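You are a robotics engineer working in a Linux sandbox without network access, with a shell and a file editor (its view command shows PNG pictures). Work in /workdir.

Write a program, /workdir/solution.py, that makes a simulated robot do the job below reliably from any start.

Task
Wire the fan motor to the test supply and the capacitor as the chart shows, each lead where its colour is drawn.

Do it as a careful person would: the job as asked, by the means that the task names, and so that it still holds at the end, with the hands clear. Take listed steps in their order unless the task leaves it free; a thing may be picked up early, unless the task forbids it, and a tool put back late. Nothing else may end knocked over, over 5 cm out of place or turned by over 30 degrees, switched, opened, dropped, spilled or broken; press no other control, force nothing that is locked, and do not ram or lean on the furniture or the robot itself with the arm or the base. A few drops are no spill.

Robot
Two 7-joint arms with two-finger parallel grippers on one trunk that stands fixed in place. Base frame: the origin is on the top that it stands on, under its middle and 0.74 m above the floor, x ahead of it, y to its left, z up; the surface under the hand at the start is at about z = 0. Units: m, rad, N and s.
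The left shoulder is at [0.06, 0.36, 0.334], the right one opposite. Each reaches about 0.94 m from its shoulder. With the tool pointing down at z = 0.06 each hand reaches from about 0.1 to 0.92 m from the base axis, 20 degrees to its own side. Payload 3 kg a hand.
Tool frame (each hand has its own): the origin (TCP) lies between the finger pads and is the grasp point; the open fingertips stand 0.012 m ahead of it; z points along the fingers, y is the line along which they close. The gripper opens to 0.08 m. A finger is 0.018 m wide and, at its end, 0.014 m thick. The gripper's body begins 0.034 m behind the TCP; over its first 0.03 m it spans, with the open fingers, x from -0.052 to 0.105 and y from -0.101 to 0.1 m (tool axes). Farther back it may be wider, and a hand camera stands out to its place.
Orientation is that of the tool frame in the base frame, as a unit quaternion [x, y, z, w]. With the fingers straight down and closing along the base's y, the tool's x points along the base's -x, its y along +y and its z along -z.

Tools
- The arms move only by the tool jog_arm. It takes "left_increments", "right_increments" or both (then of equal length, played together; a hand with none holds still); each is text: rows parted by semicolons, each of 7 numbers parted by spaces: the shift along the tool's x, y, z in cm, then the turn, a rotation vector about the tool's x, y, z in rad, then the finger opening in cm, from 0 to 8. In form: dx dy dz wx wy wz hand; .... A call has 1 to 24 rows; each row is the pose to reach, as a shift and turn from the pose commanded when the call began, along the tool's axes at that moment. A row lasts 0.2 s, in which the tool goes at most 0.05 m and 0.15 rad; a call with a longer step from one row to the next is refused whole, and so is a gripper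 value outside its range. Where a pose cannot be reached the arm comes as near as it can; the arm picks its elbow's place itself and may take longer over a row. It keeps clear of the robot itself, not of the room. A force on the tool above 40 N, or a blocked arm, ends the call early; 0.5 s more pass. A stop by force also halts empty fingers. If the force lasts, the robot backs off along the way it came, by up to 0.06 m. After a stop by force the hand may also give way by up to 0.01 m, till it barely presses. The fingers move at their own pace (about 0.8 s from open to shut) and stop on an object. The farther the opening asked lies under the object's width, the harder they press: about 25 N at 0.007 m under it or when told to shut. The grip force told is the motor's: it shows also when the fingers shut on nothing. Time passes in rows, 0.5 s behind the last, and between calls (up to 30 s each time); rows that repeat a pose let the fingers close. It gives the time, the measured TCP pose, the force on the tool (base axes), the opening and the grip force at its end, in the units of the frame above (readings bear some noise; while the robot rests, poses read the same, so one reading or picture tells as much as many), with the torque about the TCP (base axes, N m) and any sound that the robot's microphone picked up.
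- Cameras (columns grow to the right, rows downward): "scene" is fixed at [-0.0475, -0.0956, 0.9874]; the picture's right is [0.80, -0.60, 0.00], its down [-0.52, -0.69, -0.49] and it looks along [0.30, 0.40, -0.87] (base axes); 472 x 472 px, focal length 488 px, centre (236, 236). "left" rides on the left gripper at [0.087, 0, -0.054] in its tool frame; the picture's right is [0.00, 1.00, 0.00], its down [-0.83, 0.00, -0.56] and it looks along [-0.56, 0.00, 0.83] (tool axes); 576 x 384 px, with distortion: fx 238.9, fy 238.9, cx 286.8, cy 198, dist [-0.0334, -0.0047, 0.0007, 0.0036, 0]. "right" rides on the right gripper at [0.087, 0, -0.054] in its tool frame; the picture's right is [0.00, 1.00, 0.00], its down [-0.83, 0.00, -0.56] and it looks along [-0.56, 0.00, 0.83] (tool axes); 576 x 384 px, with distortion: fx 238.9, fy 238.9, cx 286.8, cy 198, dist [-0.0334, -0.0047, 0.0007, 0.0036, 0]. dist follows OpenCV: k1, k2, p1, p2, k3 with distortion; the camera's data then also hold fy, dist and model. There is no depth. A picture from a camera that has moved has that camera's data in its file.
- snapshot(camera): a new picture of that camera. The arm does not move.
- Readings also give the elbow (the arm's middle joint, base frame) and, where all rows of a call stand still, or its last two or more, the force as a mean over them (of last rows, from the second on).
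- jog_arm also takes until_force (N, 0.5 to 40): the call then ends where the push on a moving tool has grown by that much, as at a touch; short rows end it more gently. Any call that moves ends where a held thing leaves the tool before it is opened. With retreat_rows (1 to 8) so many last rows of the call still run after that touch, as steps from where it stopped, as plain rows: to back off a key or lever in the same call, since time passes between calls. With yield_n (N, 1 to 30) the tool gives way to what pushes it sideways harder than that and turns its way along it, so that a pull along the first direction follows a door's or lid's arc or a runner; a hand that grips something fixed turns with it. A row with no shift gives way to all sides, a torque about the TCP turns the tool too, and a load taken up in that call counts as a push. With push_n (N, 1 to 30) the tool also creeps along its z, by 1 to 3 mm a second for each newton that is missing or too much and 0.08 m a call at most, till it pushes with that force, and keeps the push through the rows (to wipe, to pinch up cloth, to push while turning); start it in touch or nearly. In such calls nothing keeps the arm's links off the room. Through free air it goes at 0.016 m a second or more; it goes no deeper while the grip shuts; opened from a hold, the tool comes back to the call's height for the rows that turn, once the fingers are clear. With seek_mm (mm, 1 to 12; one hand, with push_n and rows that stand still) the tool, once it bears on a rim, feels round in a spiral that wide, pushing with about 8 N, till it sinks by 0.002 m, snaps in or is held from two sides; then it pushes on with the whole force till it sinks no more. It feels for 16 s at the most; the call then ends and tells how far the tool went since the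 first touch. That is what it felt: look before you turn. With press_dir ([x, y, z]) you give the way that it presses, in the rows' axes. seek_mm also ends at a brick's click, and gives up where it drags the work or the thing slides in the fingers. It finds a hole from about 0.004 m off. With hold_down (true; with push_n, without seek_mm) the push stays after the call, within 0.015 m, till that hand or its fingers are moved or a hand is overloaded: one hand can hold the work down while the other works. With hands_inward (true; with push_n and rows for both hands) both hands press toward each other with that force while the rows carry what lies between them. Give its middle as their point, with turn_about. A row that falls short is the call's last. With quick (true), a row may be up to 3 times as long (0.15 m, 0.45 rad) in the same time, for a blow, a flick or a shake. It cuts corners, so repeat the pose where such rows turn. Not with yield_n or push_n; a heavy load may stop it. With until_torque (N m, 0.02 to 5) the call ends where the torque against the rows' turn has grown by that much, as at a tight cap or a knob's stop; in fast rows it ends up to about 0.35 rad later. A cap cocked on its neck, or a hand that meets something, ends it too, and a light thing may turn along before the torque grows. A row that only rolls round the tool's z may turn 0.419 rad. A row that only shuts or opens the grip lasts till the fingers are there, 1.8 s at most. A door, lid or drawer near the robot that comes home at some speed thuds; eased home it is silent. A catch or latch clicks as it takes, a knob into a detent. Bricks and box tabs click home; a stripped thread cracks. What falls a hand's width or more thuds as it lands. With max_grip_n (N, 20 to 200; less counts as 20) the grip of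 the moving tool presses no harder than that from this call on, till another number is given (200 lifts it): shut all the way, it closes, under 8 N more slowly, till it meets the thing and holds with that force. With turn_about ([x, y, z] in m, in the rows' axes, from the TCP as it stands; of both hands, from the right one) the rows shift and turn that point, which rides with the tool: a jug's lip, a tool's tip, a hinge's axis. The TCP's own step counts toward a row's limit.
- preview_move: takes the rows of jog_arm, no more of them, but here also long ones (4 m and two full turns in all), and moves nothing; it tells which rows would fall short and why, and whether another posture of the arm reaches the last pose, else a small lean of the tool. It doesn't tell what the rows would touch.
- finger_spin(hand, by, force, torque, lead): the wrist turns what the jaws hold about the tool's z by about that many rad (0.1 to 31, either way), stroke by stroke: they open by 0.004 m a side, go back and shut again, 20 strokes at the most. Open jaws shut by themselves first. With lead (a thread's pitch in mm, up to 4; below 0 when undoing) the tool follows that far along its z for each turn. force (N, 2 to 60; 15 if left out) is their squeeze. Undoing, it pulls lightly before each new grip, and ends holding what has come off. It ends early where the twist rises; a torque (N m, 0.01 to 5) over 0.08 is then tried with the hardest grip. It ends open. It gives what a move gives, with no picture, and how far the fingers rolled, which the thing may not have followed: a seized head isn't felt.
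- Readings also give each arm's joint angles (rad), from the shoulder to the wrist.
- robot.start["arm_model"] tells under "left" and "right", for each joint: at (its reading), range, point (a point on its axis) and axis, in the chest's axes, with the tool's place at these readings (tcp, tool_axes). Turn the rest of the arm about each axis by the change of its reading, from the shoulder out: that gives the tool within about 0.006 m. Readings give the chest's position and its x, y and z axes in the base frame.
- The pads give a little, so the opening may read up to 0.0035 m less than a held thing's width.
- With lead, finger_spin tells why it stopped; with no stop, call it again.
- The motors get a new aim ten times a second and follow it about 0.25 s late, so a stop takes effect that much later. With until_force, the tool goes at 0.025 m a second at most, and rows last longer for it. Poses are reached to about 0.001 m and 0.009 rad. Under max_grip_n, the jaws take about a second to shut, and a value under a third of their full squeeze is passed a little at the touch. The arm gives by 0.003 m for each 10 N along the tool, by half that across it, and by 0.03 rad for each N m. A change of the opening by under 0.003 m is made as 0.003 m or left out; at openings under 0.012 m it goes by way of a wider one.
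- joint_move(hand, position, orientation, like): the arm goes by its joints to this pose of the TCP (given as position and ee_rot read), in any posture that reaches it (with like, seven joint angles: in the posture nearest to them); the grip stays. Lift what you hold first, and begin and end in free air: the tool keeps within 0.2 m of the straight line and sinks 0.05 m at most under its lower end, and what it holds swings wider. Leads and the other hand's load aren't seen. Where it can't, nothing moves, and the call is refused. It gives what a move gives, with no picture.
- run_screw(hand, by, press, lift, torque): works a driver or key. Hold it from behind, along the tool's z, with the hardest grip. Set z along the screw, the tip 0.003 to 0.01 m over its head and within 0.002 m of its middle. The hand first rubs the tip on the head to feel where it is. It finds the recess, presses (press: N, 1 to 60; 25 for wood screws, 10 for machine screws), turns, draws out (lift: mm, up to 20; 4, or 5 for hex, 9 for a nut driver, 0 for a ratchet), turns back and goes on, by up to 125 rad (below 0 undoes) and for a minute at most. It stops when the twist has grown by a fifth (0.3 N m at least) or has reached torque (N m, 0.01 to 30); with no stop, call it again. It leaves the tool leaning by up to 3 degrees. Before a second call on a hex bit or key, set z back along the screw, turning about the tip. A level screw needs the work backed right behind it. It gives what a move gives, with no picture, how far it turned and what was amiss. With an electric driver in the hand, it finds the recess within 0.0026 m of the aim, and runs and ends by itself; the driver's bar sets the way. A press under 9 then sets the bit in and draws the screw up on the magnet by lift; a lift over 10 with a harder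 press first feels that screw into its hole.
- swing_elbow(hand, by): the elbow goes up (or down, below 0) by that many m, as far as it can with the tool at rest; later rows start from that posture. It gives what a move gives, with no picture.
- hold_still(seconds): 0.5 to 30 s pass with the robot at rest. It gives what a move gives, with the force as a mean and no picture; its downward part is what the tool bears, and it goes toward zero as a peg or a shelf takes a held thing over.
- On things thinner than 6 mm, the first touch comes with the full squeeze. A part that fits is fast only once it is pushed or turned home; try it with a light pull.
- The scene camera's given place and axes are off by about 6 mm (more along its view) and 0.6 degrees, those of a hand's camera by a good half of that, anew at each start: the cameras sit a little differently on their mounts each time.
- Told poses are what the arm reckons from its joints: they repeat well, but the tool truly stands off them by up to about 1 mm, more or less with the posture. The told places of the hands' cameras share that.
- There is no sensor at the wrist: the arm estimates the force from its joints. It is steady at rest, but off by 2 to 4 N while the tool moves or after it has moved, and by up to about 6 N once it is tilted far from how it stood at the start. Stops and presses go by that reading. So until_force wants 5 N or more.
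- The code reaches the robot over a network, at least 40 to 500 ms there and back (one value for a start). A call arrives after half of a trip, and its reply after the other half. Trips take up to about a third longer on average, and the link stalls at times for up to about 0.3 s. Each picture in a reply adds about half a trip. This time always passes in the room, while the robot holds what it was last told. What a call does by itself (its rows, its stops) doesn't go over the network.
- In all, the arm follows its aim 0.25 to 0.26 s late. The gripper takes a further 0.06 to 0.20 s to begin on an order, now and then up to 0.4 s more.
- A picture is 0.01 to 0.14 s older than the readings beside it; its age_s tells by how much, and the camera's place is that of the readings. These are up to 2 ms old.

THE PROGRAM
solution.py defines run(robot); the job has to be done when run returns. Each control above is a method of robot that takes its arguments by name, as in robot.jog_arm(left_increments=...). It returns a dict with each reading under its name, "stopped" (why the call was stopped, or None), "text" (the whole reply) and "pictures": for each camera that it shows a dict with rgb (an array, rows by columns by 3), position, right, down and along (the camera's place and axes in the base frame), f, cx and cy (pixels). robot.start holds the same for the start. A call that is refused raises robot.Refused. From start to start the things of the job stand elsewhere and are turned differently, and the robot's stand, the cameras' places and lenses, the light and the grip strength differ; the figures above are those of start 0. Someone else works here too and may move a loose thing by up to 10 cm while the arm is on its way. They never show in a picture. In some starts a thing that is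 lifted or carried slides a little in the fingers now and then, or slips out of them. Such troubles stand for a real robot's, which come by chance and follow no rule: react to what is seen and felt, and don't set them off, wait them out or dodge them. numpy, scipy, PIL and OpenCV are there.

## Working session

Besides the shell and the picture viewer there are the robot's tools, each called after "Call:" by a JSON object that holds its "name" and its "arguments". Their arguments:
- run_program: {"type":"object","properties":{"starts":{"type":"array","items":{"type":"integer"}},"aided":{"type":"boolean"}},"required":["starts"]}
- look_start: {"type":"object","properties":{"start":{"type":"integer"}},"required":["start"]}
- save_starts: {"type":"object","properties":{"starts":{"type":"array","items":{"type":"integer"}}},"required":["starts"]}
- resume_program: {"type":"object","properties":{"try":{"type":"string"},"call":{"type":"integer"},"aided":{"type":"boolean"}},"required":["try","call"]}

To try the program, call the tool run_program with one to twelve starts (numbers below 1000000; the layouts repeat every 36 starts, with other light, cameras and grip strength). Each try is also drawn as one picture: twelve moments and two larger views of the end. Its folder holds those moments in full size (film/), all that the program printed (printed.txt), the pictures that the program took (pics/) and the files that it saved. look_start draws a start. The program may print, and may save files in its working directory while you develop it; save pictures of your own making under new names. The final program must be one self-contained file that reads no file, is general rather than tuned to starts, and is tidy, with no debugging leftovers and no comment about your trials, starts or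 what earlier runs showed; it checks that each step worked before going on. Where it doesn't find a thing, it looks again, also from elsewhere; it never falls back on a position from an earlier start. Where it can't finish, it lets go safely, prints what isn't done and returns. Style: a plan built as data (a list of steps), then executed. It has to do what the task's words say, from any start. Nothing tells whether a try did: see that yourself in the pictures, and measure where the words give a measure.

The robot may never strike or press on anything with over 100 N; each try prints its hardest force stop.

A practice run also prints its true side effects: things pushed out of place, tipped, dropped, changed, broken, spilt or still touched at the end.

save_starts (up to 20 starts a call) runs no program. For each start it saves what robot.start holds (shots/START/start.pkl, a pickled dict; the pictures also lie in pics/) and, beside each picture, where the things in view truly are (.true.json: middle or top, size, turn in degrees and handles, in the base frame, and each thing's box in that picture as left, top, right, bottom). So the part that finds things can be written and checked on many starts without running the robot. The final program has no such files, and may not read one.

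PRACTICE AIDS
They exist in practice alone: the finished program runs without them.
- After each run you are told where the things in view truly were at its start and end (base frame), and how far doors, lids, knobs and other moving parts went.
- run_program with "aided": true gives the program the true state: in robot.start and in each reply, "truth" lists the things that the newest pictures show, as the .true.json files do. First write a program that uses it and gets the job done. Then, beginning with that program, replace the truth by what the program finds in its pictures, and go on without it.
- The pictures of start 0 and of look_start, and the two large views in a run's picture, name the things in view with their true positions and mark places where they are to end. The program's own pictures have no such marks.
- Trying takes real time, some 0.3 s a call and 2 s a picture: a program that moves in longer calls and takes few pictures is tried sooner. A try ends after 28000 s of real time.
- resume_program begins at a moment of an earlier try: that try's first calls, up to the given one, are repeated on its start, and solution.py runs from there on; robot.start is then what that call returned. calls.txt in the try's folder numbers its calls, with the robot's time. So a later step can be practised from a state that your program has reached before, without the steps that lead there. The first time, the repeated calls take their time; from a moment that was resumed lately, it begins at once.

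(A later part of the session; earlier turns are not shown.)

```bash
cd /workdir; cat src/task.py; cat my/debug.py my/sol_dev.py my/build.py
```

```text
# ---------------------------------------------------------------- the job

Step = namedtuple("Step", "action socket")
TRIES = 8
PATIENCE = 3000  # seconds after which nothing new is begun


class Job:
    def __init__(self, robot):
        self.body = Body(robot)
        self.bench = Bench(self.body)
        self.planner = Planner(self.body, self.bench)
        self.held, self.leading = None, False
        self.offset = np.zeros(3)

    def aim(self, way):
        """Looks at what is to be taken from close by; gives the pose that takes it."""
        bench, hold, (colour, spot, _, _) = self.bench, way.hold, way.plug
        view = bench.picture(way.hand)
        bench.note(way.hand, view)
        if hold.site:
            expected = np.r_[place(spot, np.array([hold.site]))[0, :2], spot[2] + hold.site[2]]
            found, sure = fit_cable(view, colour_maps(view)[colour], expected)
        else:
            expected = spot
            found, sure = fit_plug(view, colour_maps(view), colour, middle_of(spot)[:2], spot[2] + np.arange(-3, 4) * 0.12, 0.014)
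            bench.set_clutter(min(bench.plugs(colour), key=lambda seen: norm(seen.spot[:2] - found[:2]), default=None))
        print("DBG aim", ((found - expected) * [1000, 1000, 57]).round(1), round(sure, 2))
        if sure < 0.45:
            bench.loose = [plug for plug in bench.loose if plug is not way.plug]
            raise Trouble(f"the {colour} lead is not where it was")
        (position, axes), spin = way.poses[1], turn(2, found[2] - expected[2])
        return lying(found)[0] + spin @ (position - lying(expected)[0]), spin @ axes

    def take(self, route):
        """Takes a plug or its cable off the bench."""
        body, bench, way = self.body, self.bench, route.take
        hand, colour = way.hand, way.plug.colour
        bench.set_clutter()
        body.go(hand, route.path[0])
        body.grip(hand, way.opening)
        pose = self.aim(way)
        above = shifted(pose, 0.35 * (way.poses[0][0] - way.poses[1][0]))
        own, room = body.tool_clearance([above, pose], way.opening)
        if min(own.min(), room.min()) < -0.002:
            raise Trouble(f"there is no room to take the {colour} lead")
        bench.taken += 1
        if body.glide(hand, above):
            body.glide(hand, pose, step=0.005, until_force=12)
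        self.offset = (body.pose(hand)[0] - pose[0]) @ pose[1]
        if norm(self.offset) > 0.0045:
            print("DBG down", (self.offset * 1000).round(1), body.state[hand + "_ft_force"], body.state["stopped"])
            body.glide(hand, way.poses[0], until_force=30)
            raise Trouble(f"the fingers did not get down to the {colour} lead")
        body.grip(hand, 0)
        self.held = route
        DEBUG(self, "grip")
        self.check_grip()

    def holding(self):
        way = self.held.take
        width = self.body.width(way.hand)
        return 0.001 < width < 0.007 if way.hold.site else 0.0105 < width < 0.0185

    def check_grip(self):
        if not self.holding():
            print("DBG width", self.body.width(self.held.take.hand))
            raise Trouble(f"the fingers do not hold the {self.held.take.plug.colour} lead")

    def carry(self, path):
        self.body.sweep(self.held.take.hand, path, 18)
        self.check_grip()

    def release(self, away):
        hand = self.held.take.hand
        self.body.grip(hand, AJAR)
        self.held = None
        self.body.glide(hand, away, until_force=25)

    def lay(self, way):
        """Lays what is held on the bench, and looks how it came to lie."""
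        bench, plug = self.bench, self.held.take.plug
        if self.body.glide(way.hand, between(*way.poses, 0.7)):
            self.body.glide(way.hand, between(*way.poses, 0.98), step=0.005, until_force=10)
        bench.moved[plug.colour] = way.plug.spot, self.leading
        bench.loose = [known for known in bench.loose if known is not plug] + [way.plug]
        self.release(way.poses[0])
        bench.note(way.hand, bench.picture(way.hand))

    def push_in(self, socket, way):
        """Feels for the socket's hole with a light push, then pushes the plug home."""
        body, hand = self.body, way.hand
        gate, before, home = (shifted(pose, pose[1] @ self.offset) for pose in way.poses)
        if not (body.glide(hand, before, step=0.005, until_force=12) or body.glide(hand, before, until_force=12)):
            print("DBG before", ((body.pose(hand)[0] - before[0]) * 1000).round(1), body.state[hand + "_ft_force"], (body.state["stopped"] or "")[28:70])
            body.glide(hand, gate, until_force=25)
            raise Trouble(f"the hand did not get before {socket}")
        DEBUG(self, "before")
        heard = body.jog(hand, [body.pose(hand)] * 3, push_n=12, seek_mm=4, press_dir=(EX @ body.pose(hand)[1]).tolist())["text"]
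        print("DBG seek", socket, ((body.pose(hand)[0] - home[0]) * 1000).round(1), "snap" in heard, body.state[hand + "_ft_force"], (body.state["stopped"] or "")[28:70])
        for force in (28, 35, 35):
            body.glide(hand, shifted(body.pose(hand), ((home[0] - body.pose(hand)[0])[0] + 0.014) * EX), step=0.002, until_force=force)
            heard += body.state["text"]
            print("DBG push", socket, ((body.pose(hand)[0] - home[0]) * 1000).round(1), "snap" in heard, body.state[hand + "_ft_force"], (body.state["stopped"] or "")[28:70])
            if "snap" in heard:
                break
        if "snap" not in heard:
            body.glide(hand, before, gate, step=0.005, until_force=35)
            raise Trouble(f"the plug did not snap into {socket}")
        self.bench.seated.add(socket)
        body.glide(hand, shifted(body.pose(hand), -0.002 * EX))
        self.release(shifted(body.pose(hand), gate[0] - before[0] - 0.008 * EX))

    def let_go(self):
        """Lays what the hand still holds back where it came from, or else on what is under it."""
        body, (way, _, path, _) = self.body, self.held
        try:
            self.check_grip()
            passed = norm(body.arms[way.hand].pose(path)[0] - body.pose(way.hand)[0]).argmin()
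            self.carry(path[max(passed, 1):0:-1])
            self.lay(way)
        except Trouble:
            pose = body.pose(way.hand)
            if self.holding():
                body.glide(way.hand, shifted(pose, (0.02 - pose[0][2]) * EZ), step=0.005, until_force=10)
            self.release(shifted(pose, max(0.075 - pose[0][2], 0) * EZ))

    def move(self, route, socket=None):
        """Takes a plug along a route; a pose at which that goes wrong is shunned from then on."""
        bench, plug = self.bench, route.take.plug
        at_stake, self.leading = route.take, bench.leads_the_way(plug)
        try:
            self.take(route)
            at_stake = route.put
            if route.put.via:
                bench.loose = [known for known in bench.loose if known.colour != plug.colour]
                bench.moved.pop(plug.colour, None)
            self.carry(route.path[1:])
            if route.put.plug:
                self.lay(route.put)
            else:
                self.push_in(socket, route.put)
        except Trouble:
            self.planner.failures.append(at_stake.poses[-1])
            if self.held:
                self.let_go()
            raise

    def loose_plugs(self, socket):
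        """The plugs that may go into a socket, the one that should first."""
        return sorted(self.bench.search(self.bench.chart[socket]), key=self.bench.leads_the_way, reverse=True)

    def put_aside(self, socket):
        """Gets this socket's lead off the strip before the panels, where another lead is to be laid out first."""
        plugs = self.loose_plugs(socket)
        face = self.bench.panels[MOTOR, 0]
        if self.bench.partner(socket) in self.bench.seated or all(plug.spot[0] > face - 0.02 and (plug.cable[:, 0] > face - 0.08).all() for plug in plugs):
            return True
        routes = (self.planner.route_aside(plug, PANEL_OF[self.bench.partner(socket)]) for plug in plugs)
        route = next(filter(None, routes), None)
        if route:
            self.move(route)
        return True

    def plug_in(self, socket):
        """Seats a plug of the charted colour; one that lies awkwardly is first moved into the open."""
        bench, planner = self.bench, self.planner
        puts = planner.ways_to_socket(socket)
        if not puts:
            print(f"no hand can get at {socket}")
            return True
        plugs = self.loose_plugs(socket)
        fit = bench.due(plugs[0].colour) == 1 or bench.leads_the_way(plugs[0]) or len(planner.failures) > 3
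        route = planner.route_to_socket(plugs[0], puts) if fit else None
        route = route or next(filter(None, (planner.route_to_stage(plug, puts) for plug in plugs)), None)
        if not route:
            bench.taken += 1
            raise Trouble(f"there is no way to take the {plugs[0].colour} lead to {socket}")
        self.move(route, socket)
        return socket in bench.seated

    def work_off(self, step):
        self.planner.failures = []
        for _ in range(TRIES):
            if step.socket in self.bench.seated or self.body.state["time_s"] > PATIENCE:
                return
            try:
                if step.action(self, step.socket):
                    return
            except Trouble as why:
                print(why)

    def stand_clear(self):
        with suppress(Trouble, Stuck):
            if self.held:
                self.let_go()
        for hand in HANDS:
            with suppress(Trouble, Stuck):
                self.body.park(hand)


def make_plan(bench):
    """Lead by lead, the motor's end first; of two leads on one side the later one is put aside before."""
    plan = []
    for first, second in (("LINK", "START"), ("COMMON", "MAIN")):
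        plan.append(Step(Job.put_aside, second))
        plan += [Step(Job.plug_in, end) for socket in (first, second) for end in (socket, bench.partner(socket))]
    return plan


def run(robot):
    job = Job(robot)
    bench = job.bench
    try:
        bench.survey()
        bench.read_chart()
        DEBUG(job, "survey")
        for _ in range(2):
            for step in make_plan(bench):
                job.work_off(step)
            bench.inspect()
            if bench.seated == set(NAMES):
                break
    except (Trouble, Stuck) as why:
        print(why)
    job.stand_clear()
    DEBUG(job, "end")
    missing = [socket for socket in NAMES if socket not in bench.seated]
    print("Not wired: " + ", ".join(missing) if missing else "All four leads are plugged in as the chart shows.")
import json,builtins
_log=open('log.txt','w')
def LOG(*a): builtins.print(*a,file=_log,flush=True)
def print(*a,**k):
    LOG(*a)
    if not str(a[0]).startswith('DBG'): builtins.print(*a,**k)
def DEBUG(job,tag):
    b=job.body; be=job.bench
    if tag=='survey':
        LOG('panels',be.panels.round(4).tolist(),'mounts',{h:(m*1000).round(1).tolist() for h,m in be.mounts.items()},'t',b.state['time_s'],''.join(c[0] for c in be.chart.values()))
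        json.dump({'panels':be.panels.tolist(),'mounts':{h:m.tolist() for h,m in be.mounts.items()}},open('cal.json','w'))
    if tag in('grip','before') and 'truth' in b.robot.start:
        hand,colour,hold=job.held.take.hand,job.held.take.plug.colour,job.held.take.hold
        r=b.robot.snapshot(camera=hand); p,a=b.pose(hand); p0,a0=grasp((np.zeros(3),np.eye(3)),hold); F=a@a0.T; o=p-F@p0
        T=[t for t in r['truth'] if t['name']==colour+' plug']
        if T:
            t=min(T,key=lambda t:norm(np.array(t['centre'])-p))
            LOG('  ',tag,'inhand',((np.array(t['centre'])-o)@F*1000+[12,0,0]).round(1),'tilt',t.get('tilt'),'w',b.width(hand),'t',b.state['time_s'])
        else: LOG('  ',tag,'no truth')
    if tag=='end': LOG('end',b.state['time_s'],sorted(be.seated))
import pickle
_pic=Bench.picture; _count=[0]
def _picture(self,hand):
    r=self.body.robot.snapshot(camera=hand); _count[0]+=1
    if self.panels is not None:
        pickle.dump(dict(hand=hand,pic=r['pictures'][hand],truth=r.get('truth'),state={k:v for k,v in self.body.state.items() if k not in('pictures','truth')},seated=set(self.seated),loose=[tuple(p) for p in self.loose],taken=self.taken,mounts=self.mounts,panels=self.panels,resting=self.body.resting),open(f'snap{_count[0]:02d}.pkl','wb'))
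    return View(r['pictures'][hand],self.mounts[hand])
Bench.picture=_picture
_note=Bench.note
def _n(self,hand,view,least=0.6):
    o=_note(self,hand,view,least); LOG('DBG note',_count[0],' '.join(f'{p.colour[:3]}({p.spot[0]:.3f},{p.spot[1]:.3f},{np.degrees(wrap(p.spot[2])):.0f}){len(p.cable)}' for p in self.loose if p.seen==self.taken)); return o
Bench.note=_n
_take=Job.take
def _t(self,route):
    w=route.take; h=w.hold; p=route.put.plug; f=lambda s:f'({s[0]:.3f},{s[1]:.3f},{np.degrees(wrap(s[2])):.0f})'
    LOG(f"GO {w.plug.colour}{f(w.plug.spot)} {w.hand[0]}{h.flip}/{np.degrees(h.pitch):.0f}",'cable%.0f'%(100*np.hypot(*h.site[:2])) if h.site else 'skew' if w.opening==WIDE else '','->',f(p.spot) if p else 'socket',f"cost {route.cost:.1f} t {self.body.state['time_s']:.0f} snap {_count[0]}")
    return _take(self,route)
Job.take=_t
PATIENCE=1700
for f in ('src/core','src/motion','src/vision','src/leads','src/panels','src/bench','src/plan','src/task','my/debug'): exec(compile(open(f'/workdir/{f}.py').read(),f,'exec'))
import re,ast
HEAD='''"""Wires the fan motor to the test supply and the capacitor as the chart shows.

The hand cameras find the sockets, read the chart and find the loose plugs. A plan of steps then seats the plugs one by
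one. Each is taken, carried on a route that lays its lead clear of the robot, and pushed in until it snaps.
"""
'''
s=''.join(open(f'/workdir/src/{f}.py').read() for f in ('core','motion','vision','leads','panels','bench','plan','task'))
s=''.join(l for l in s.splitlines(True) if 'DBG' not in l and 'DEBUG(' not in l)
s=HEAD+s; ast.parse(s); open('/workdir/my/final.py','w').write(s); print(len(s.splitlines()),'lines; longest',max(map(len,s.splitlines())))
```

```bash
cd /workdir; cat my/lg2.sh; ls runs | tail -12; ls runs/040_start11 | head -80 | tr '\n' ' '; grep -v "sweep\|  route\|DBG note" runs/040_start11/log.txt | cut -c1-170 | head -70
```

```text
#!/bin/bash
# very compact log
for d in /workdir/runs/$1; do echo "== $d"; grep -v "DBG   route\|DBG sweep.*None$\|DBG refused\|swing off\|^panels\|DBG note\|DBG aim\|inspect" $d/log.txt | sed 's/DBG //;s/stopped in row//;s/(\(left\|right\) hand): the force on the tool//;s/the commanded.*//;s/inhand//;s/  */ /g;s/ )\?: it sank.*/ sank/;s/ d\?)\?: the force on.*//;s/ w 0.012[0-9]//;s/ tilt 90//;s/ t [0-9]*\.[0-9]$//;s/-> socket/S/' | cut -c1-${2:-110} | awk '/^GO|^the|^end|^noway/{printf "\n%s", $0; next}{printf " |%s", $0}'; echo; done
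037_start5
037_start8
038_start5
038_start8
039_start3
039_start6
040_start0
040_start1
040_start11
040_start13
040_start16
040_start2
cal.json calls.txt film film.png log.txt pics printed.txt snap06.pkl snap07.pkl snap08.pkl snap09.pkl snap10.pkl snap11.pkl snap12.pkl snap13.pkl snap14.pkl snap15.pkl snap16.pkl snap17.pkl snap18.pkl snap19.pkl snap20.pkl snap21.pkl solution.py DBG refused left [2.39, -1.09, -1.1, 2.94, -1.0, 1.81, -3.6] [1.86, -0.81, -0.69, 2.75, -0.21, 0.99, -2.67] [0.008, 0.047] it found no way there; nothing moved
panels [[0.2597, 0.595], [0.259, 0.4408], [0.259, 0.1762]] mounts {'left': [1.6, 1.5, 2.8, 7.5, 2.4, -3.3], 'right': [-1.1, 3.1, -0.9, -0.6, 0.9, 3.4]} t 60.1 rbbrybyb
GO yellow(0.097,0.147,106) r1/0  -> socket cost 12.4 t 69 snap 7
DBG aim [ 3.  -6.1 -0.4] 0.93
   grip inhand [ 3.4 -0.1  1.3] tilt 90 w 0.0122 t 96.0
   before inhand [4.7 0.6 3.3] tilt 101 w 0.0124 t 151.9
DBG seek LINK [-20.5  -0.1  -1.4] False [-7.9, 0.8, 4.6] 
DBG push LINK [-6.7  1.  -5.8] False [0.0, 1.0, 1.7] d): the force on the tool changed by as mu
DBG push LINK [-4.4  2.2 -7.9] False [-29.5, 0.5, -0.3] 
DBG KNOCK stopped in row 4 (right hand): the force on the tool passed its limit at 44 N (the reading [0.3089, 0.7841, 0.4595] [0.2356, 0.4184, 0.0396]
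DBG push LINK [-3.9  2.1 -8.2] False [-1.5, 1.4, -0.7] ): the force on the tool passed its limit 
the plug did not snap into LINK
GO yellow(0.090,0.143,118) r1/0  -> socket cost 16.7 t 300 snap 11
DBG aim [ 5.3 -3.8 -1.3] 0.84
   grip inhand [3.9 0.1 1.4] tilt 93 w 0.0122 t 326.1
   before inhand [3.4 0.2 3.6] tilt 100 w 0.0124 t 382.0
DBG seek LINK [-20.    0.4  -1.6] False [-7.8, 0.3, 2.1] 
DBG push LINK [-7.2  2.2 -6.5] False [-1.7, 0.9, 0.0] d): the force on the tool changed by as mu
DBG KNOCK stopped in row 11 (right hand): the force on the tool passed its limit at 44 N (the readin [0.3071, 0.7844, 0.4599] [0.2324, 0.4197, 0.0411]
DBG push LINK [-6.6  3.  -7.2] False [-1.2, 0.4, 0.1] d): the force on the tool passed its limit
DBG KNOCK stopped in row 11 (right hand): the force on the tool passed its limit at 45 N (the readin [0.307, 0.7845, 0.4598] [0.233, 0.4202, 0.0407]
DBG push LINK [-6.   3.5 -7.6] False [-2.1, 2.1, 1.1] d): the force on the tool passed its limit
the plug did not snap into LINK
GO yellow(0.095,0.141,107) r1/0  -> socket cost 20.3 t 534 snap 15
DBG aim [ 3.7 -4.8 -1.7] 0.82
   grip inhand [ 4.  -0.6  1.3] tilt 90 w 0.0122 t 558.9
   before inhand [ 4.3 -0.3  4.1] tilt 102 w 0.0124 t 615.3
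DBG seek LINK [-20.2  -0.2   1.8] False [-8.7, 3.5, 2.3] 
DBG push LINK [-6.7  1.6 -2.1] False [1.0, -0.1, 0.3] d): the force on the tool changed by as mu
DBG push LINK [-5.4  2.1 -2.7] False [-29.3, -1.8, -0.4] 
DBG KNOCK stopped in row 3 (right hand): the force on the tool passed its limit at 40 N (the reading [0.3069, 0.7847, 0.4598] [0.234, 0.4188, 0.0462]
DBG push LINK [-5.1  2.4 -2.8] False [0.0, 2.1, 2.0] ): the force on the tool passed its limit 
the plug did not snap into LINK
GO yellow(0.099,0.141,105) r1/0  -> socket cost 24.9 t 763 snap 19
DBG aim [ 4.6 -5.6 -0.9] 0.82
   grip inhand [ 5.2 -0.1  1.9] tilt 89 w 0.0124 t 787.5
   before inhand [5.3 0.9 5.2] tilt 103 w 0.0124 t 843.0
DBG seek LINK [-21.6  -0.6   1.2] False [-8.8, 3.3, 2.4] 
DBG push LINK [-3.2 -0.  -2.9] False [-0.6, 0.3, 1.0] d): the force on the tool changed by as mu
DBG push LINK [-1.8  0.6 -4.1] False [-24.5, -2.0, 0.6] 
DBG KNOCK stopped in row 5 (right hand): the force on the tool passed its limit at 48 N (the reading [0.3072, 0.7846, 0.4599] [0.2404, 0.4175, 0.0437]
the arm keeps running into something
end 975.3 []
Not wired: LIVE, NEUTRAL, COMMON, MAIN, LINK, START, FEED, OUT
```

```bash
cd /workdir; nproc; free -g; for r in runs/039_* runs/040_*; do echo == $r; grep -h "^GO\|inhand\|DBG seek\|DBG push" $r/log.txt | sed -e 's/DBG //; s/inhand//; s/cost.*//; s/ w 0.*//; s/\[-\?[0-9.]*, .*//' | tr -s ' ' | tr '\n' '|' | sed 's/|GO/\nGO/g' | grep seek | cut -c1-260; done
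```

```text
2
               total        used        free      shared  buff/cache   available
Mem:               3           0           3           0           0           3
Swap:              0           0           0
== runs/039_start3
GO yellow(0.225,0.085,50) l1/20 -> socket | grip [0.9 1.2 0.8] tilt 90| before [ 0.9 -0.9 0.3] tilt 90|seek LINK [-6.4 1.5 0.7] False |push LINK [-2.2 1.4 0.8] True 
GO yellow(0.131,0.136,-97) r1/0 -> socket | grip [3. 0.5 0.4] tilt 90| before [ 3.2 -0.6 -0. ] tilt 90|seek FEED [-3.6 0.9 0.2] True |push FEED [-3.4 1. 0.3] True 
GO blue(0.337,0.132,101) r1/0 skew -> socket | grip [ 4.2 -0.2 -0. ] tilt 90| before [ 5.4 -0.2 0.2] tilt 90|seek START [-11. 0.9 0.5] False |push START [-5.8 1.3 0.3] True 
GO blue(0.144,0.091,-86) r1/6 -> socket | grip [ 3.4 -0.3 0.4] tilt 89| before [3.2 0. 0.6] tilt 90|seek OUT [-5.6 1.1 -0.2] True |push OUT [-4.5 1.2 -0.3] True 
GO black(0.061,0.672,-67) l1/20 -> socket | grip [ 2.4 -0.9 0.4] tilt 90| before [ 1.5 -0.6 -0.5] tilt 90|seek COMMON [-6.5 1.7 0.7] False |push COMMON [-1.8 1.4 0.7] True 
GO black(0.165,0.811,72) l1/35 -> socket | grip [ 0.2 -0. -0.2] tilt 90| before [ 1.8 -0.1 0.1] tilt 91|seek NEUTRAL [-8.9 0.6 0.1] False |push NEUTRAL [-3.5 0.9 0.7] True 
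GO red(0.375,0.778,-124) l0/10 -> socket | grip [-1.6 -0.2 1.2] tilt 90| before [-2.7 0. 0.6] tilt 90|seek MAIN [-3.2 1.4 0.3] False |push MAIN [1. 1.5 0.4] True 
GO red(0.171,0.766,67) l1/35 -> socket | grip [1. 1.3 0.4] tilt 90| before [ 0.1 0.2 -0.2] tilt 90|seek LIVE [-7.3 -0.1 0.7] False |push LIVE [-2.3 -0.3 0.7] True |
== runs/039_start6
GO yellow(0.216,0.164,118) l1/35 -> socket | grip [2. 0.2 0.6] tilt 90| before [2.7 0.5 0.5] tilt 93|seek LINK [-6.9 -0.2 -0.7] False |push LINK [-1.5 0.5 0.3] True 
GO yellow(0.170,0.137,-72) l0/10 skew -> socket | grip [ 0.9 0.3 -0. ] tilt 90| before [ 0.9 -0.2 0. ] tilt 90|seek FEED [-5.1 0.7 -0.1] False |push FEED [-0.5 1.1 0. ] True 
GO blue(0.418,0.069,64) r1/0 -> socket | grip [ 2.6 0.2 -0. ] tilt 90| before [ 2.5 -0.3 -0.2] tilt 90|seek START [-6.8 0.1 0.1] False |push START [-2.5 0.7 0.1] True 
GO blue(0.142,0.104,-90) r1/6 -> socket | grip [3.2 0.2 0.4] tilt 90| before [ 3.8 0.3 -0.2] tilt 90|seek OUT [-8.5 -0.1 0.7] False |push OUT [-2.4 -0.4 0.6] True 
GO black(0.111,0.676,-108) l1/20 -> socket | grip [1.5 0.2 0.3] tilt 90| before [ 2.2 0.7 -0.2] tilt 90|seek COMMON [-1.3 0.4 -0.2] True |push COMMON [-0.8 0.5 -0.3] True 
GO black(0.168,0.822,75) l1/35 -> socket | grip [2.9 0.8 0.6] tilt 90| before [ 2.7 0.3 -0.2] tilt 90|seek NEUTRAL [-2.6 -0.2 -0.3] True |push NEUTRAL [-1.5 -0.2 -0. ] True 
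GO red(0.355,0.772,-111) l0/10 -> socket | grip [-0.8 -0.3 0.8] tilt 90| before [ 0.5 1.2 -0. ] tilt 91|seek MAIN [0.4 0.2 0.1] True |push MAIN [ 0.6 0.2 -0. ] True 
GO red(0.163,0.763,72) l1/35 -> socket | grip [3.8 0.1 1.1] tilt 90| before [3.5 0.8 0.9] tilt 90|seek LIVE [-7.1 -0.2 1.1] False |push LIVE [-2.4 -0.1 0.8] True |
== runs/040_start0
GO yellow(0.170,0.087,67) l1/20 -> socket | grip [ 2.5 -0.5 0.3] tilt 90| before [2.8 0.1 0.5] tilt 92|seek LINK [-1.4 -0.9 0.4] True |push LINK [-1.3 -0.9 0.2] True 
GO yellow(0.147,0.139,-96) r1/20 skew -> socket | grip [ 5.7 -0.4 -0.1] tilt 90| before [ 4.9 -0.8 0.3] tilt 92|seek FEED [-8.2 0.2 1.5] False |push FEED [-4.3 -0.1 0.7] True 
GO blue(0.301,0.077,117) r1/0 -> socket | grip [ 3.5 -0. 1.3] tilt 86| before [ 3.2 -0.1 1.3] tilt 86|seek START [-8.8 -0.5 -0.8] False |push START [-3.6 -0.2 -1.6] True 
GO blue(0.181,0.141,-116) r1/12 -> socket | grip [ 3.5 -0.3 0.5] tilt 90| before [ 3.5 -0.3 0. ] tilt 90|seek OUT [-6.7 0.7 -0. ] False |push OUT [-3.7 0.4 -0. ] True 
GO black(0.086,0.669,-68) l1/20 -> socket | grip [1.9 0.2 0.1] tilt 90| before [ 1.6 0. -0.8] tilt 90|seek COMMON [-1.9 -0.2 0.8] True |push COMMON [-1.3 -0.3 0.5] True 
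GO black(0.167,0.815,73) l1/35 -> socket | grip [1.7 0.3 0.2] tilt 90| before [ 1.7 0.3 -0.5] tilt 90|seek NEUTRAL [-3.2 -0.3 0.7] False |push NEUTRAL [-1.2 -0.3 0.6] True 
GO red(0.259,0.746,-82) l0/10 -> socket | grip [-0.7 -0.6 0.7] tilt 90| before [ 1. -0.4 -2.1] tilt 102|seek MAIN [-10.7 -0.4 0.1] False |push MAIN [-9.1 -0.6 1.2] False |push MAIN [3.9 0. 2.2] True 
GO red(0.159,0.759,71) l1/35 -> socket | grip [2.3 0.3 0.1] tilt 90| before [ 2.2 -0. -0.2] tilt 90|seek LIVE [-5.6 -0.4 1.4] False |push LIVE [-5.5 -0.5 1.1] False |push LIVE [-4.2 -0.4 1.6] False |push LIVE [ 4.4 -0.3 1.7] True |
== runs/040_start1
GO yellow(0.171,0.182,84) l1/35 -> socket | grip [ 1.6 -0.6 0.9] tilt 90| before [ 3.3 0.3 -2.3] tilt 98|seek LINK [-6.3 1.5 3.3] False |push LINK [-1.9 1.9 3.8] True 
GO yellow(0.143,0.140,-97) r0/25 skew -> socket | grip [-5.8 -0.6 0.2] tilt 90| before [-6. 0.2 -0.6] tilt 90|seek FEED [ 8.1 -0.1 0.8] True |push FEED [ 8.2 -0.2 0.8] True 
GO blue(0.345,0.115,89) r1/0 -> socket | grip [ 5.5 -0.3 0.4] tilt 86| before [6.4 0.1 1. ] tilt 90|seek START [-10.5 0. -0.7] False |push START [-5.5 0.2 -0.7] True 
GO blue(0.143,0.098,-95) r1/6 -> socket | grip [ 3.2 -0. 0.7] tilt 90| before [3.4 0.5 0.4] tilt 90|seek OUT [-2.3 -0.4 0.4] True |push OUT [-2.2 -0.5 0.4] True 
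GO black(0.069,0.885,-155) l1/20 -> socket | grip [1.5 0.9 0.5] tilt 92| before [ 3.1 -0.6 0.3] tilt 93|seek COMMON [-6.4 0.2 -0.3] False |push COMMON [-2. 0.2 0.1] True 
GO black(0.143,0.872,84) l1/35 -> socket | grip [ 2.3 -1.2 0.4] tilt 90| before [ 3.8 -0.8 -0.2] tilt 90|seek NEUTRAL [-7. -0.6 1. ] False |push NEUTRAL [-1.8 -0.5 0.7] True 
GO red(0.488,0.786,-68) l0/18 -> socket | grip [-10.4 -0.2 4.6] tilt 102| before [-11.2 -0.6 5.4] tilt 102|seek MAIN [-5.5 0.7 -0.8] False |push MAIN [-5.5 0.3 -0.7] False |push MAIN [-5.4 1. -0.7] False |push MAIN [-5.4 0.8 -0.6] False 
GO red(0.483,0.799,-65) l1/20 -> socket | grip [2.3 0.4 0.5] tilt 90| before [ 2. -0.4 -1.3] tilt 90|seek MAIN [-1.6 0.5 1.8] True |push MAIN [-1.5 0.4 1.9] True 
GO red(0.155,0.830,83) l1/20 -> socket | grip [ 3.5 -0.8 0.9] tilt 90| before [ 4.1 -0. 0.3] tilt 90|seek LIVE [-6. 0. 0.8] False |push LIVE [-3. 0. 0.6] True |
== runs/040_start11
GO yellow(0.097,0.147,106) r1/0 -> socket | grip [ 3.4 -0.1 1.3] tilt 90| before [4.7 0.6 3.3] tilt 101|seek LINK [-20.5 -0.1 -1.4] False |push LINK [-6.7 1. -5.8] False |push LINK [-4.4 2.2 -7.9] False |push LINK [-3.9 2.1 -8.2] False 
GO yellow(0.090,0.143,118) r1/0 -> socket | grip [3.9 0.1 1.4] tilt 93| before [3.4 0.2 3.6] tilt 100|seek LINK [-20. 0.4 -1.6] False |push LINK [-7.2 2.2 -6.5] False |push LINK [-6.6 3. -7.2] False |push LINK [-6. 3.5 -7.6] False 
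GO yellow(0.095,0.141,107) r1/0 -> socket | grip [ 4. -0.6 1.3] tilt 90| before [ 4.3 -0.3 4.1] tilt 102|seek LINK [-20.2 -0.2 1.8] False |push LINK [-6.7 1.6 -2.1] False |push LINK [-5.4 2.1 -2.7] False |push LINK [-5.1 2.4 -2.8] False 
GO yellow(0.099,0.141,105) r1/0 -> socket | grip [ 5.2 -0.1 1.9] tilt 89| before [5.3 0.9 5.2] tilt 103|seek LINK [-21.6 -0.6 1.2] False |push LINK [-3.2 -0. -2.9] False |push LINK [-1.8 0.6 -4.1] False |
== runs/040_start13
GO yellow(0.204,0.186,85) l1/35 -> socket | grip [ 1.3 0.2 -0.4] tilt 90| before [ 1. -0.2 -0.6] tilt 90|seek LINK [-1.8 -0.1 0.6] True |push LINK [-1.9 -0.1 0.6] True 
GO yellow(0.166,0.136,-84) l0/5 skew -> socket | grip [ 2.2 -0.2 0.1] tilt 90| before [ 2.7 0.3 -0.1] tilt 90|seek FEED [-7.3 -0.2 0.7] False |push FEED [-2.9 -0.5 0.7] True 
GO blue(0.349,0.095,95) r1/0 -> socket | grip [2. 0.2 1. ] tilt 90| before [ 3. -0.2 0.8] tilt 90|seek START [-8.7 -0.9 0.1] False |push START [-3.3 -1.2 0.3] True 
GO blue(0.137,0.100,-92) r1/6 -> socket | grip [3.7 0.5 1.1] tilt 90| before [ 4.1 -0.1 0.7] tilt 90|seek OUT [-5.9 -0. 0.5] False |push OUT [-3.1 0.4 0.5] True 
GO black(0.161,0.692,-66) l1/20 -> socket | grip [ 4.2 -0.5 0.5] tilt 90| before [ 3.6 0. -0. ] tilt 90|seek COMMON [-9.5 -0.3 0.5] False |push COMMON [-4.4 -0.1 0.8] True 
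GO black(0.164,0.832,68) l1/35 -> socket | grip [ 1.5 -0.7 -0.3] tilt 90| before [ 2.1 -0.3 -0.4] tilt 90|seek NEUTRAL [-8.5 -0.4 0.8] False |push NEUTRAL [-6.7 -0.7 1. ] False |push NEUTRAL [-5.9 -0.6 0.8] False |push NEUTRAL [-2.8 -0.7 0.7] True 
GO red(0.390,0.764,-138) l0/10 -> socket | grip [ 0.3 0.3 -0.1] tilt 90| before [-0.7 -0.2 -0.5] tilt 90|seek MAIN [-5.9 -0.7 0.9] False |push MAIN [-0.8 -0.7 0.8] True 
GO red(0.175,0.779,73) l0/31 -> socket | grip [-1.6 0.4 0.2] tilt 90| before [-1.3 -1. -1. ] tilt 90|seek LIVE [-3.7 -0.3 0.9] False |push LIVE [-3.6 -0.4 0.9] False |push LIVE [-3.4 -0.4 0.9] False |push LIVE [-3. -0.5 0.9] False 
GO red(0.171,0.766,66) l1/35 -> socket | grip [ 0.8 -0.3 0.4] tilt 90| before [ 1.4 -0.9 -0.2] tilt 90|seek LIVE [-6.2 -1. 0.6] False |push LIVE [-2.4 -1. 0.4] True |
== runs/040_start16
GO yellow(0.212,0.149,70) l1/20 -> socket | grip [ 2. 0.1 -0.1] tilt 90| before [ 1.7 -0. -0.2] tilt 90|seek LINK [-5.9 -0.7 0.4] False |push LINK [-1.3 -0.8 0.7] True 
GO yellow(0.115,0.137,-105) r0/25 skew -> socket | grip [ 0.9 -0.5 -0. ] tilt 90| before [-0. -0.1 -0.1] tilt 90|seek FEED [-4.5 -0.7 0.6] False |push FEED [-0.1 -1.1 0.7] True 
GO blue(0.480,0.129,93) r1/0 -> socket | grip [5.2 0.4 1.2] tilt 81| before [5.1 0.2 1.7] tilt 82|seek START [-17.4 -1.3 3.2] False |push START [-17.1 -1.1 3.1] False |push START [ 1.9 -0.6 1.6] False |push START [ 2.4 -0.5 1.4] True 
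GO blue(0.144,0.099,-95) r1/6 -> socket | grip [ 4. -0. 0.5] tilt 90| before [ 2.7 -0.7 -0.3] tilt 90|seek OUT [-7.9 -1.2 0.7] False |push OUT [-2.2 -1.4 0. ] True 
GO black(0.095,0.647,-75) l1/20 -> socket | grip [ 2.3 -0.2 0.7] tilt 90| before [ 1.9 0.2 -0.1] tilt 90|seek COMMON [-4. -0.4 0.5] True |push COMMON [-2.4 -0.6 0.3] True 
GO black(0.168,0.818,73) l1/35 -> socket | grip [ 1.8 -0.2 0.2] tilt 90| before [ 2.2 -0.1 -0.2] tilt 90|seek NEUTRAL [-4.4 -0.7 0.7] False |push NEUTRAL [-2.5 -0.8 1. ] True 
GO red(0.491,0.786,-66) l0/18 -> socket | grip [-1.1 0.2 1.1] tilt 81| before [-1.6 -0.6 1.8] tilt 81|seek MAIN [-10.5 -0.2 2.3] False |push MAIN [-10.4 -0.2 2.1] False |push MAIN [ 7.3 -0.5 2.5] False |push MAIN [ 7.4 -0.5 2.5] False 
GO red(0.499,0.805,-70) l1/20 -> socket | grip [2.3 0.2 3.5] tilt 102| before [ 2.4 -0.5 3.8] tilt 102|seek MAIN [-20.8 -1. 0.3] False |push MAIN [-2.1 -2. -0.7] False |push MAIN [ 6.2 -2.3 -1.6] False |push MAIN [ 6.4 -2.7 -1.6] False 
GO red(0.507,0.823,-38) l0/5 -> socket | grip [-3.3 0.5 2. ] tilt 98| before [-3.3 0. 2. ] tilt 98|seek MAIN [-8.7 0.3 -5.4] False |push MAIN [-8.1 0.3 -5.5] False |push MAIN [-7.4 -0. -5.6] False |push MAIN [-7.1 -0.1 -5.5] False 
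GO red(0.504,0.827,-36) l0/10 -> socket | grip [-1.8 -0.2 1.7] tilt 88| before [-2.6 -0.2 1. ] tilt 88|seek MAIN [-2. -0.8 -0.8] False |push MAIN [ 2.8 -1. -1.1] True 
GO red(0.155,0.845,89) l1/20 -> socket | grip [2.4 0.4 0.5] tilt 90| before [ 27.2 -156.9 -0.7] tilt 90|seek LIVE [-8.3 -1.1 0. ] False |push LIVE [-3.3 -1.2 0.3] True |
== runs/040_start2
GO yellow(0.148,0.063,89) r1/0 skew -> socket | grip [4.5 0.3 0.5] tilt 90| before [ 4.8 0.2 -0.1] tilt 90|seek LINK [-12. 0. 0.2] False |push LINK [-7.5 -0.4 0.5] True 
GO yellow(0.135,0.096,-92) r1/0 -> socket | grip [ 1.1 0. -0.3] tilt 90| before [ 2.5 0.3 -0.7] tilt 90|seek FEED [-7.5 0.4 0. ] False |push FEED [-2.6 -0.1 0. ] True 
GO blue(0.476,0.072,84) r1/0 -> socket | grip [ 4. -0.3 1.8] tilt 84| before [4. 0.2 1.8] tilt 85|seek START [-17.9 -0.7 1.6] False |push START [-17.9 -0.5 1.6] False |push START [-17.6 -0.6 1.4] False |push START [-17.5 -0.4 1.4] False 
GO blue(0.480,0.072,63) r1/0 -> socket | grip [ 4.6 -0.3 2.4] tilt 90| before [4.2 0.5 2.9] tilt 90|seek START [-12.2 0.9 -1.4] False |push START [-6.5 1.3 -1.8] True 
GO blue(0.150,0.061,-85) r1/12 -> socket | grip [ 1.8 -0. 0.1] tilt 90| before [ 2.9 0.8 -0.7] tilt 90|seek OUT [-9.3 -1. 0.7] False |push OUT [-7.7 -1.2 0.6] False |push OUT [-4.7 -1. 0.5] True 
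GO black(0.123,0.611,-59) l1/35 -> socket | grip [ 1.4 -0. 0.5] tilt 90| before [ 1.4 -0.9 0.1] tilt 90|seek COMMON [-8.8 0.7 0.7] False |push COMMON [-7.4 0.9 0.8] False |push COMMON [-3.9 1. 0.8] True 
GO black(0.181,0.751,63) l1/35 -> socket | grip [0.3 0.3 0.3] tilt 90| before [ 0.8 0. -0.4] tilt 90|seek NEUTRAL [-8.3 -0.3 0.6] False |push NEUTRAL [-3.9 -0.3 0.3] True 
GO red(0.339,0.680,-96) l0/5 -> socket | grip [-1. 0.6 2.6] tilt 80| before [-0.9 -1.5 1.7] tilt 80|seek MAIN [-14.5 2.2 3.3] False |push MAIN [-14.5 2.2 3.3] False |push MAIN [-14.4 2.2 3.3] False |push MAIN [-14.3 2.2 3.4] False 
GO red(0.328,0.734,-25) l0/10 skew -> socket | grip [-1.8 -0. 2.7] tilt 75| before [-1.4 -0.9 2.4] tilt 76|seek MAIN [-14.4 2.2 4.1] False |push MAIN [-14.4 2.2 4.1] False |push MAIN [-14.4 2.2 4.1] False |push MAIN [-14.3 2.2 4.2] False 
GO red(0.278,0.733,-29) l0/10 skew -> socket | grip [ 2.5 0.5 -0.3] tilt 90| before [ 2.5 -1. -1.5] tilt 90|seek MAIN [-5. 1. 0.9] True |push MAIN [-5.1 1. 1. ] True 
GO red(0.173,0.722,72) l0/31 -> socket | grip [-0.2 -0.1 0.7] tilt 90| before [ 0.4 -0.3 0.1] tilt 90|seek LIVE [-7.3 -1.6 -0.1] False |push LIVE [-2.4 -1.2 0.5] True |
```

```bash
cd /workdir; grep -n "seek" runs/040_start11/calls.txt | cut -c1-250 | head; sed -n 50,75p runs/040_start11/calls.txt | cut -c1-160; cat my/e_head.py; grep -rh "since the first\|first touch" runs/*/printed.txt runs/*/log.txt | sort | uniq | cut -c1-400 | head -8
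```

```text
50 123.4 s jog_arm
51 131.0 s jog_arm
52 135.9 s jog_arm
53 142.7 s jog_arm
54 150.1 s jog_arm
55 151.9 s jog_arm
56 152.0 s snapshot
57 169.2 s jog_arm
58 172.3 s jog_arm
59 175.1 s jog_arm
60 176.4 s jog_arm
61 179.2 s jog_arm
62 188.2 s jog_arm
63 194.7 s jog_arm
64 199.8 s jog_arm
65 208.2 s jog_arm
66 216.3 s jog_arm
67 225.4 s jog_arm
68 226.2 s joint_move
69 232.1 s jog_arm
70 233.1 s jog_arm
71 234.5 s jog_arm
72 235.5 s jog_arm
73 238.0 s jog_arm
74 238.1 s snapshot
75 245.6 s jog_arm
for f in ('src/core','src/motion','src/vision','src/leads','src/panels','src/bench','src/plan','src/task','my/debug'): exec(compile(open(f'/workdir/{f}.py').read(),f,'exec'))
def setup(robot,n,run):
    import json
    st=pickle.load(open(f'/workdir/shots/{n}/start.pkl','rb'))
    for k in ('arm_model','pictures'):
        if not robot.start.get(k): robot.start[k]=st[k]
    job=Job(robot); b,be=job.body,job.bench
    cal=json.load(open(f'/workdir/runs/{run}/cal.json'))
    be.panels=np.array(cal['panels']); be.mounts={h:np.array(m) for h,m in cal['mounts'].items()}; b.furniture=furniture(be.panels)
    be.chart=dict(LIVE='red',MAIN='red',NEUTRAL='black',COMMON='black',LINK='yellow',FEED='yellow',START='blue',OUT='blue')
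    b.opening={h:b.width(h) for h in HANDS}
    return job,b,be
def leads(robot,hand,tag=''):
    for t in robot.snapshot(camera=hand)['truth']:
        if 'lead' in t['name'] and t['name'][0] in 'yb' and 'black' not in t['name'] and t['top_z']>.02: print(tag,t['name'][:3],t['centre'],'minx',min(t['corners']),'top',t['top_z'])
seek 34.4 [0.2389, 0.551, 0.0519] F [-1.5, -1.1, 2.2] w 0.0122 34.3 q [-1.96, 0.4, 0.58, 2.75, -2.32, -0.12, 0.93] stopped in row 3 (left hand): it sank and bears again, or is held from two sides; the commanded pose is now the measured one ['the left tool went since the first touch: [0.0061, -0.0001, 0.0003]', 'heard: snap', 'stopped in row 3 (left hand): it sank and bears again, or is held from t
```

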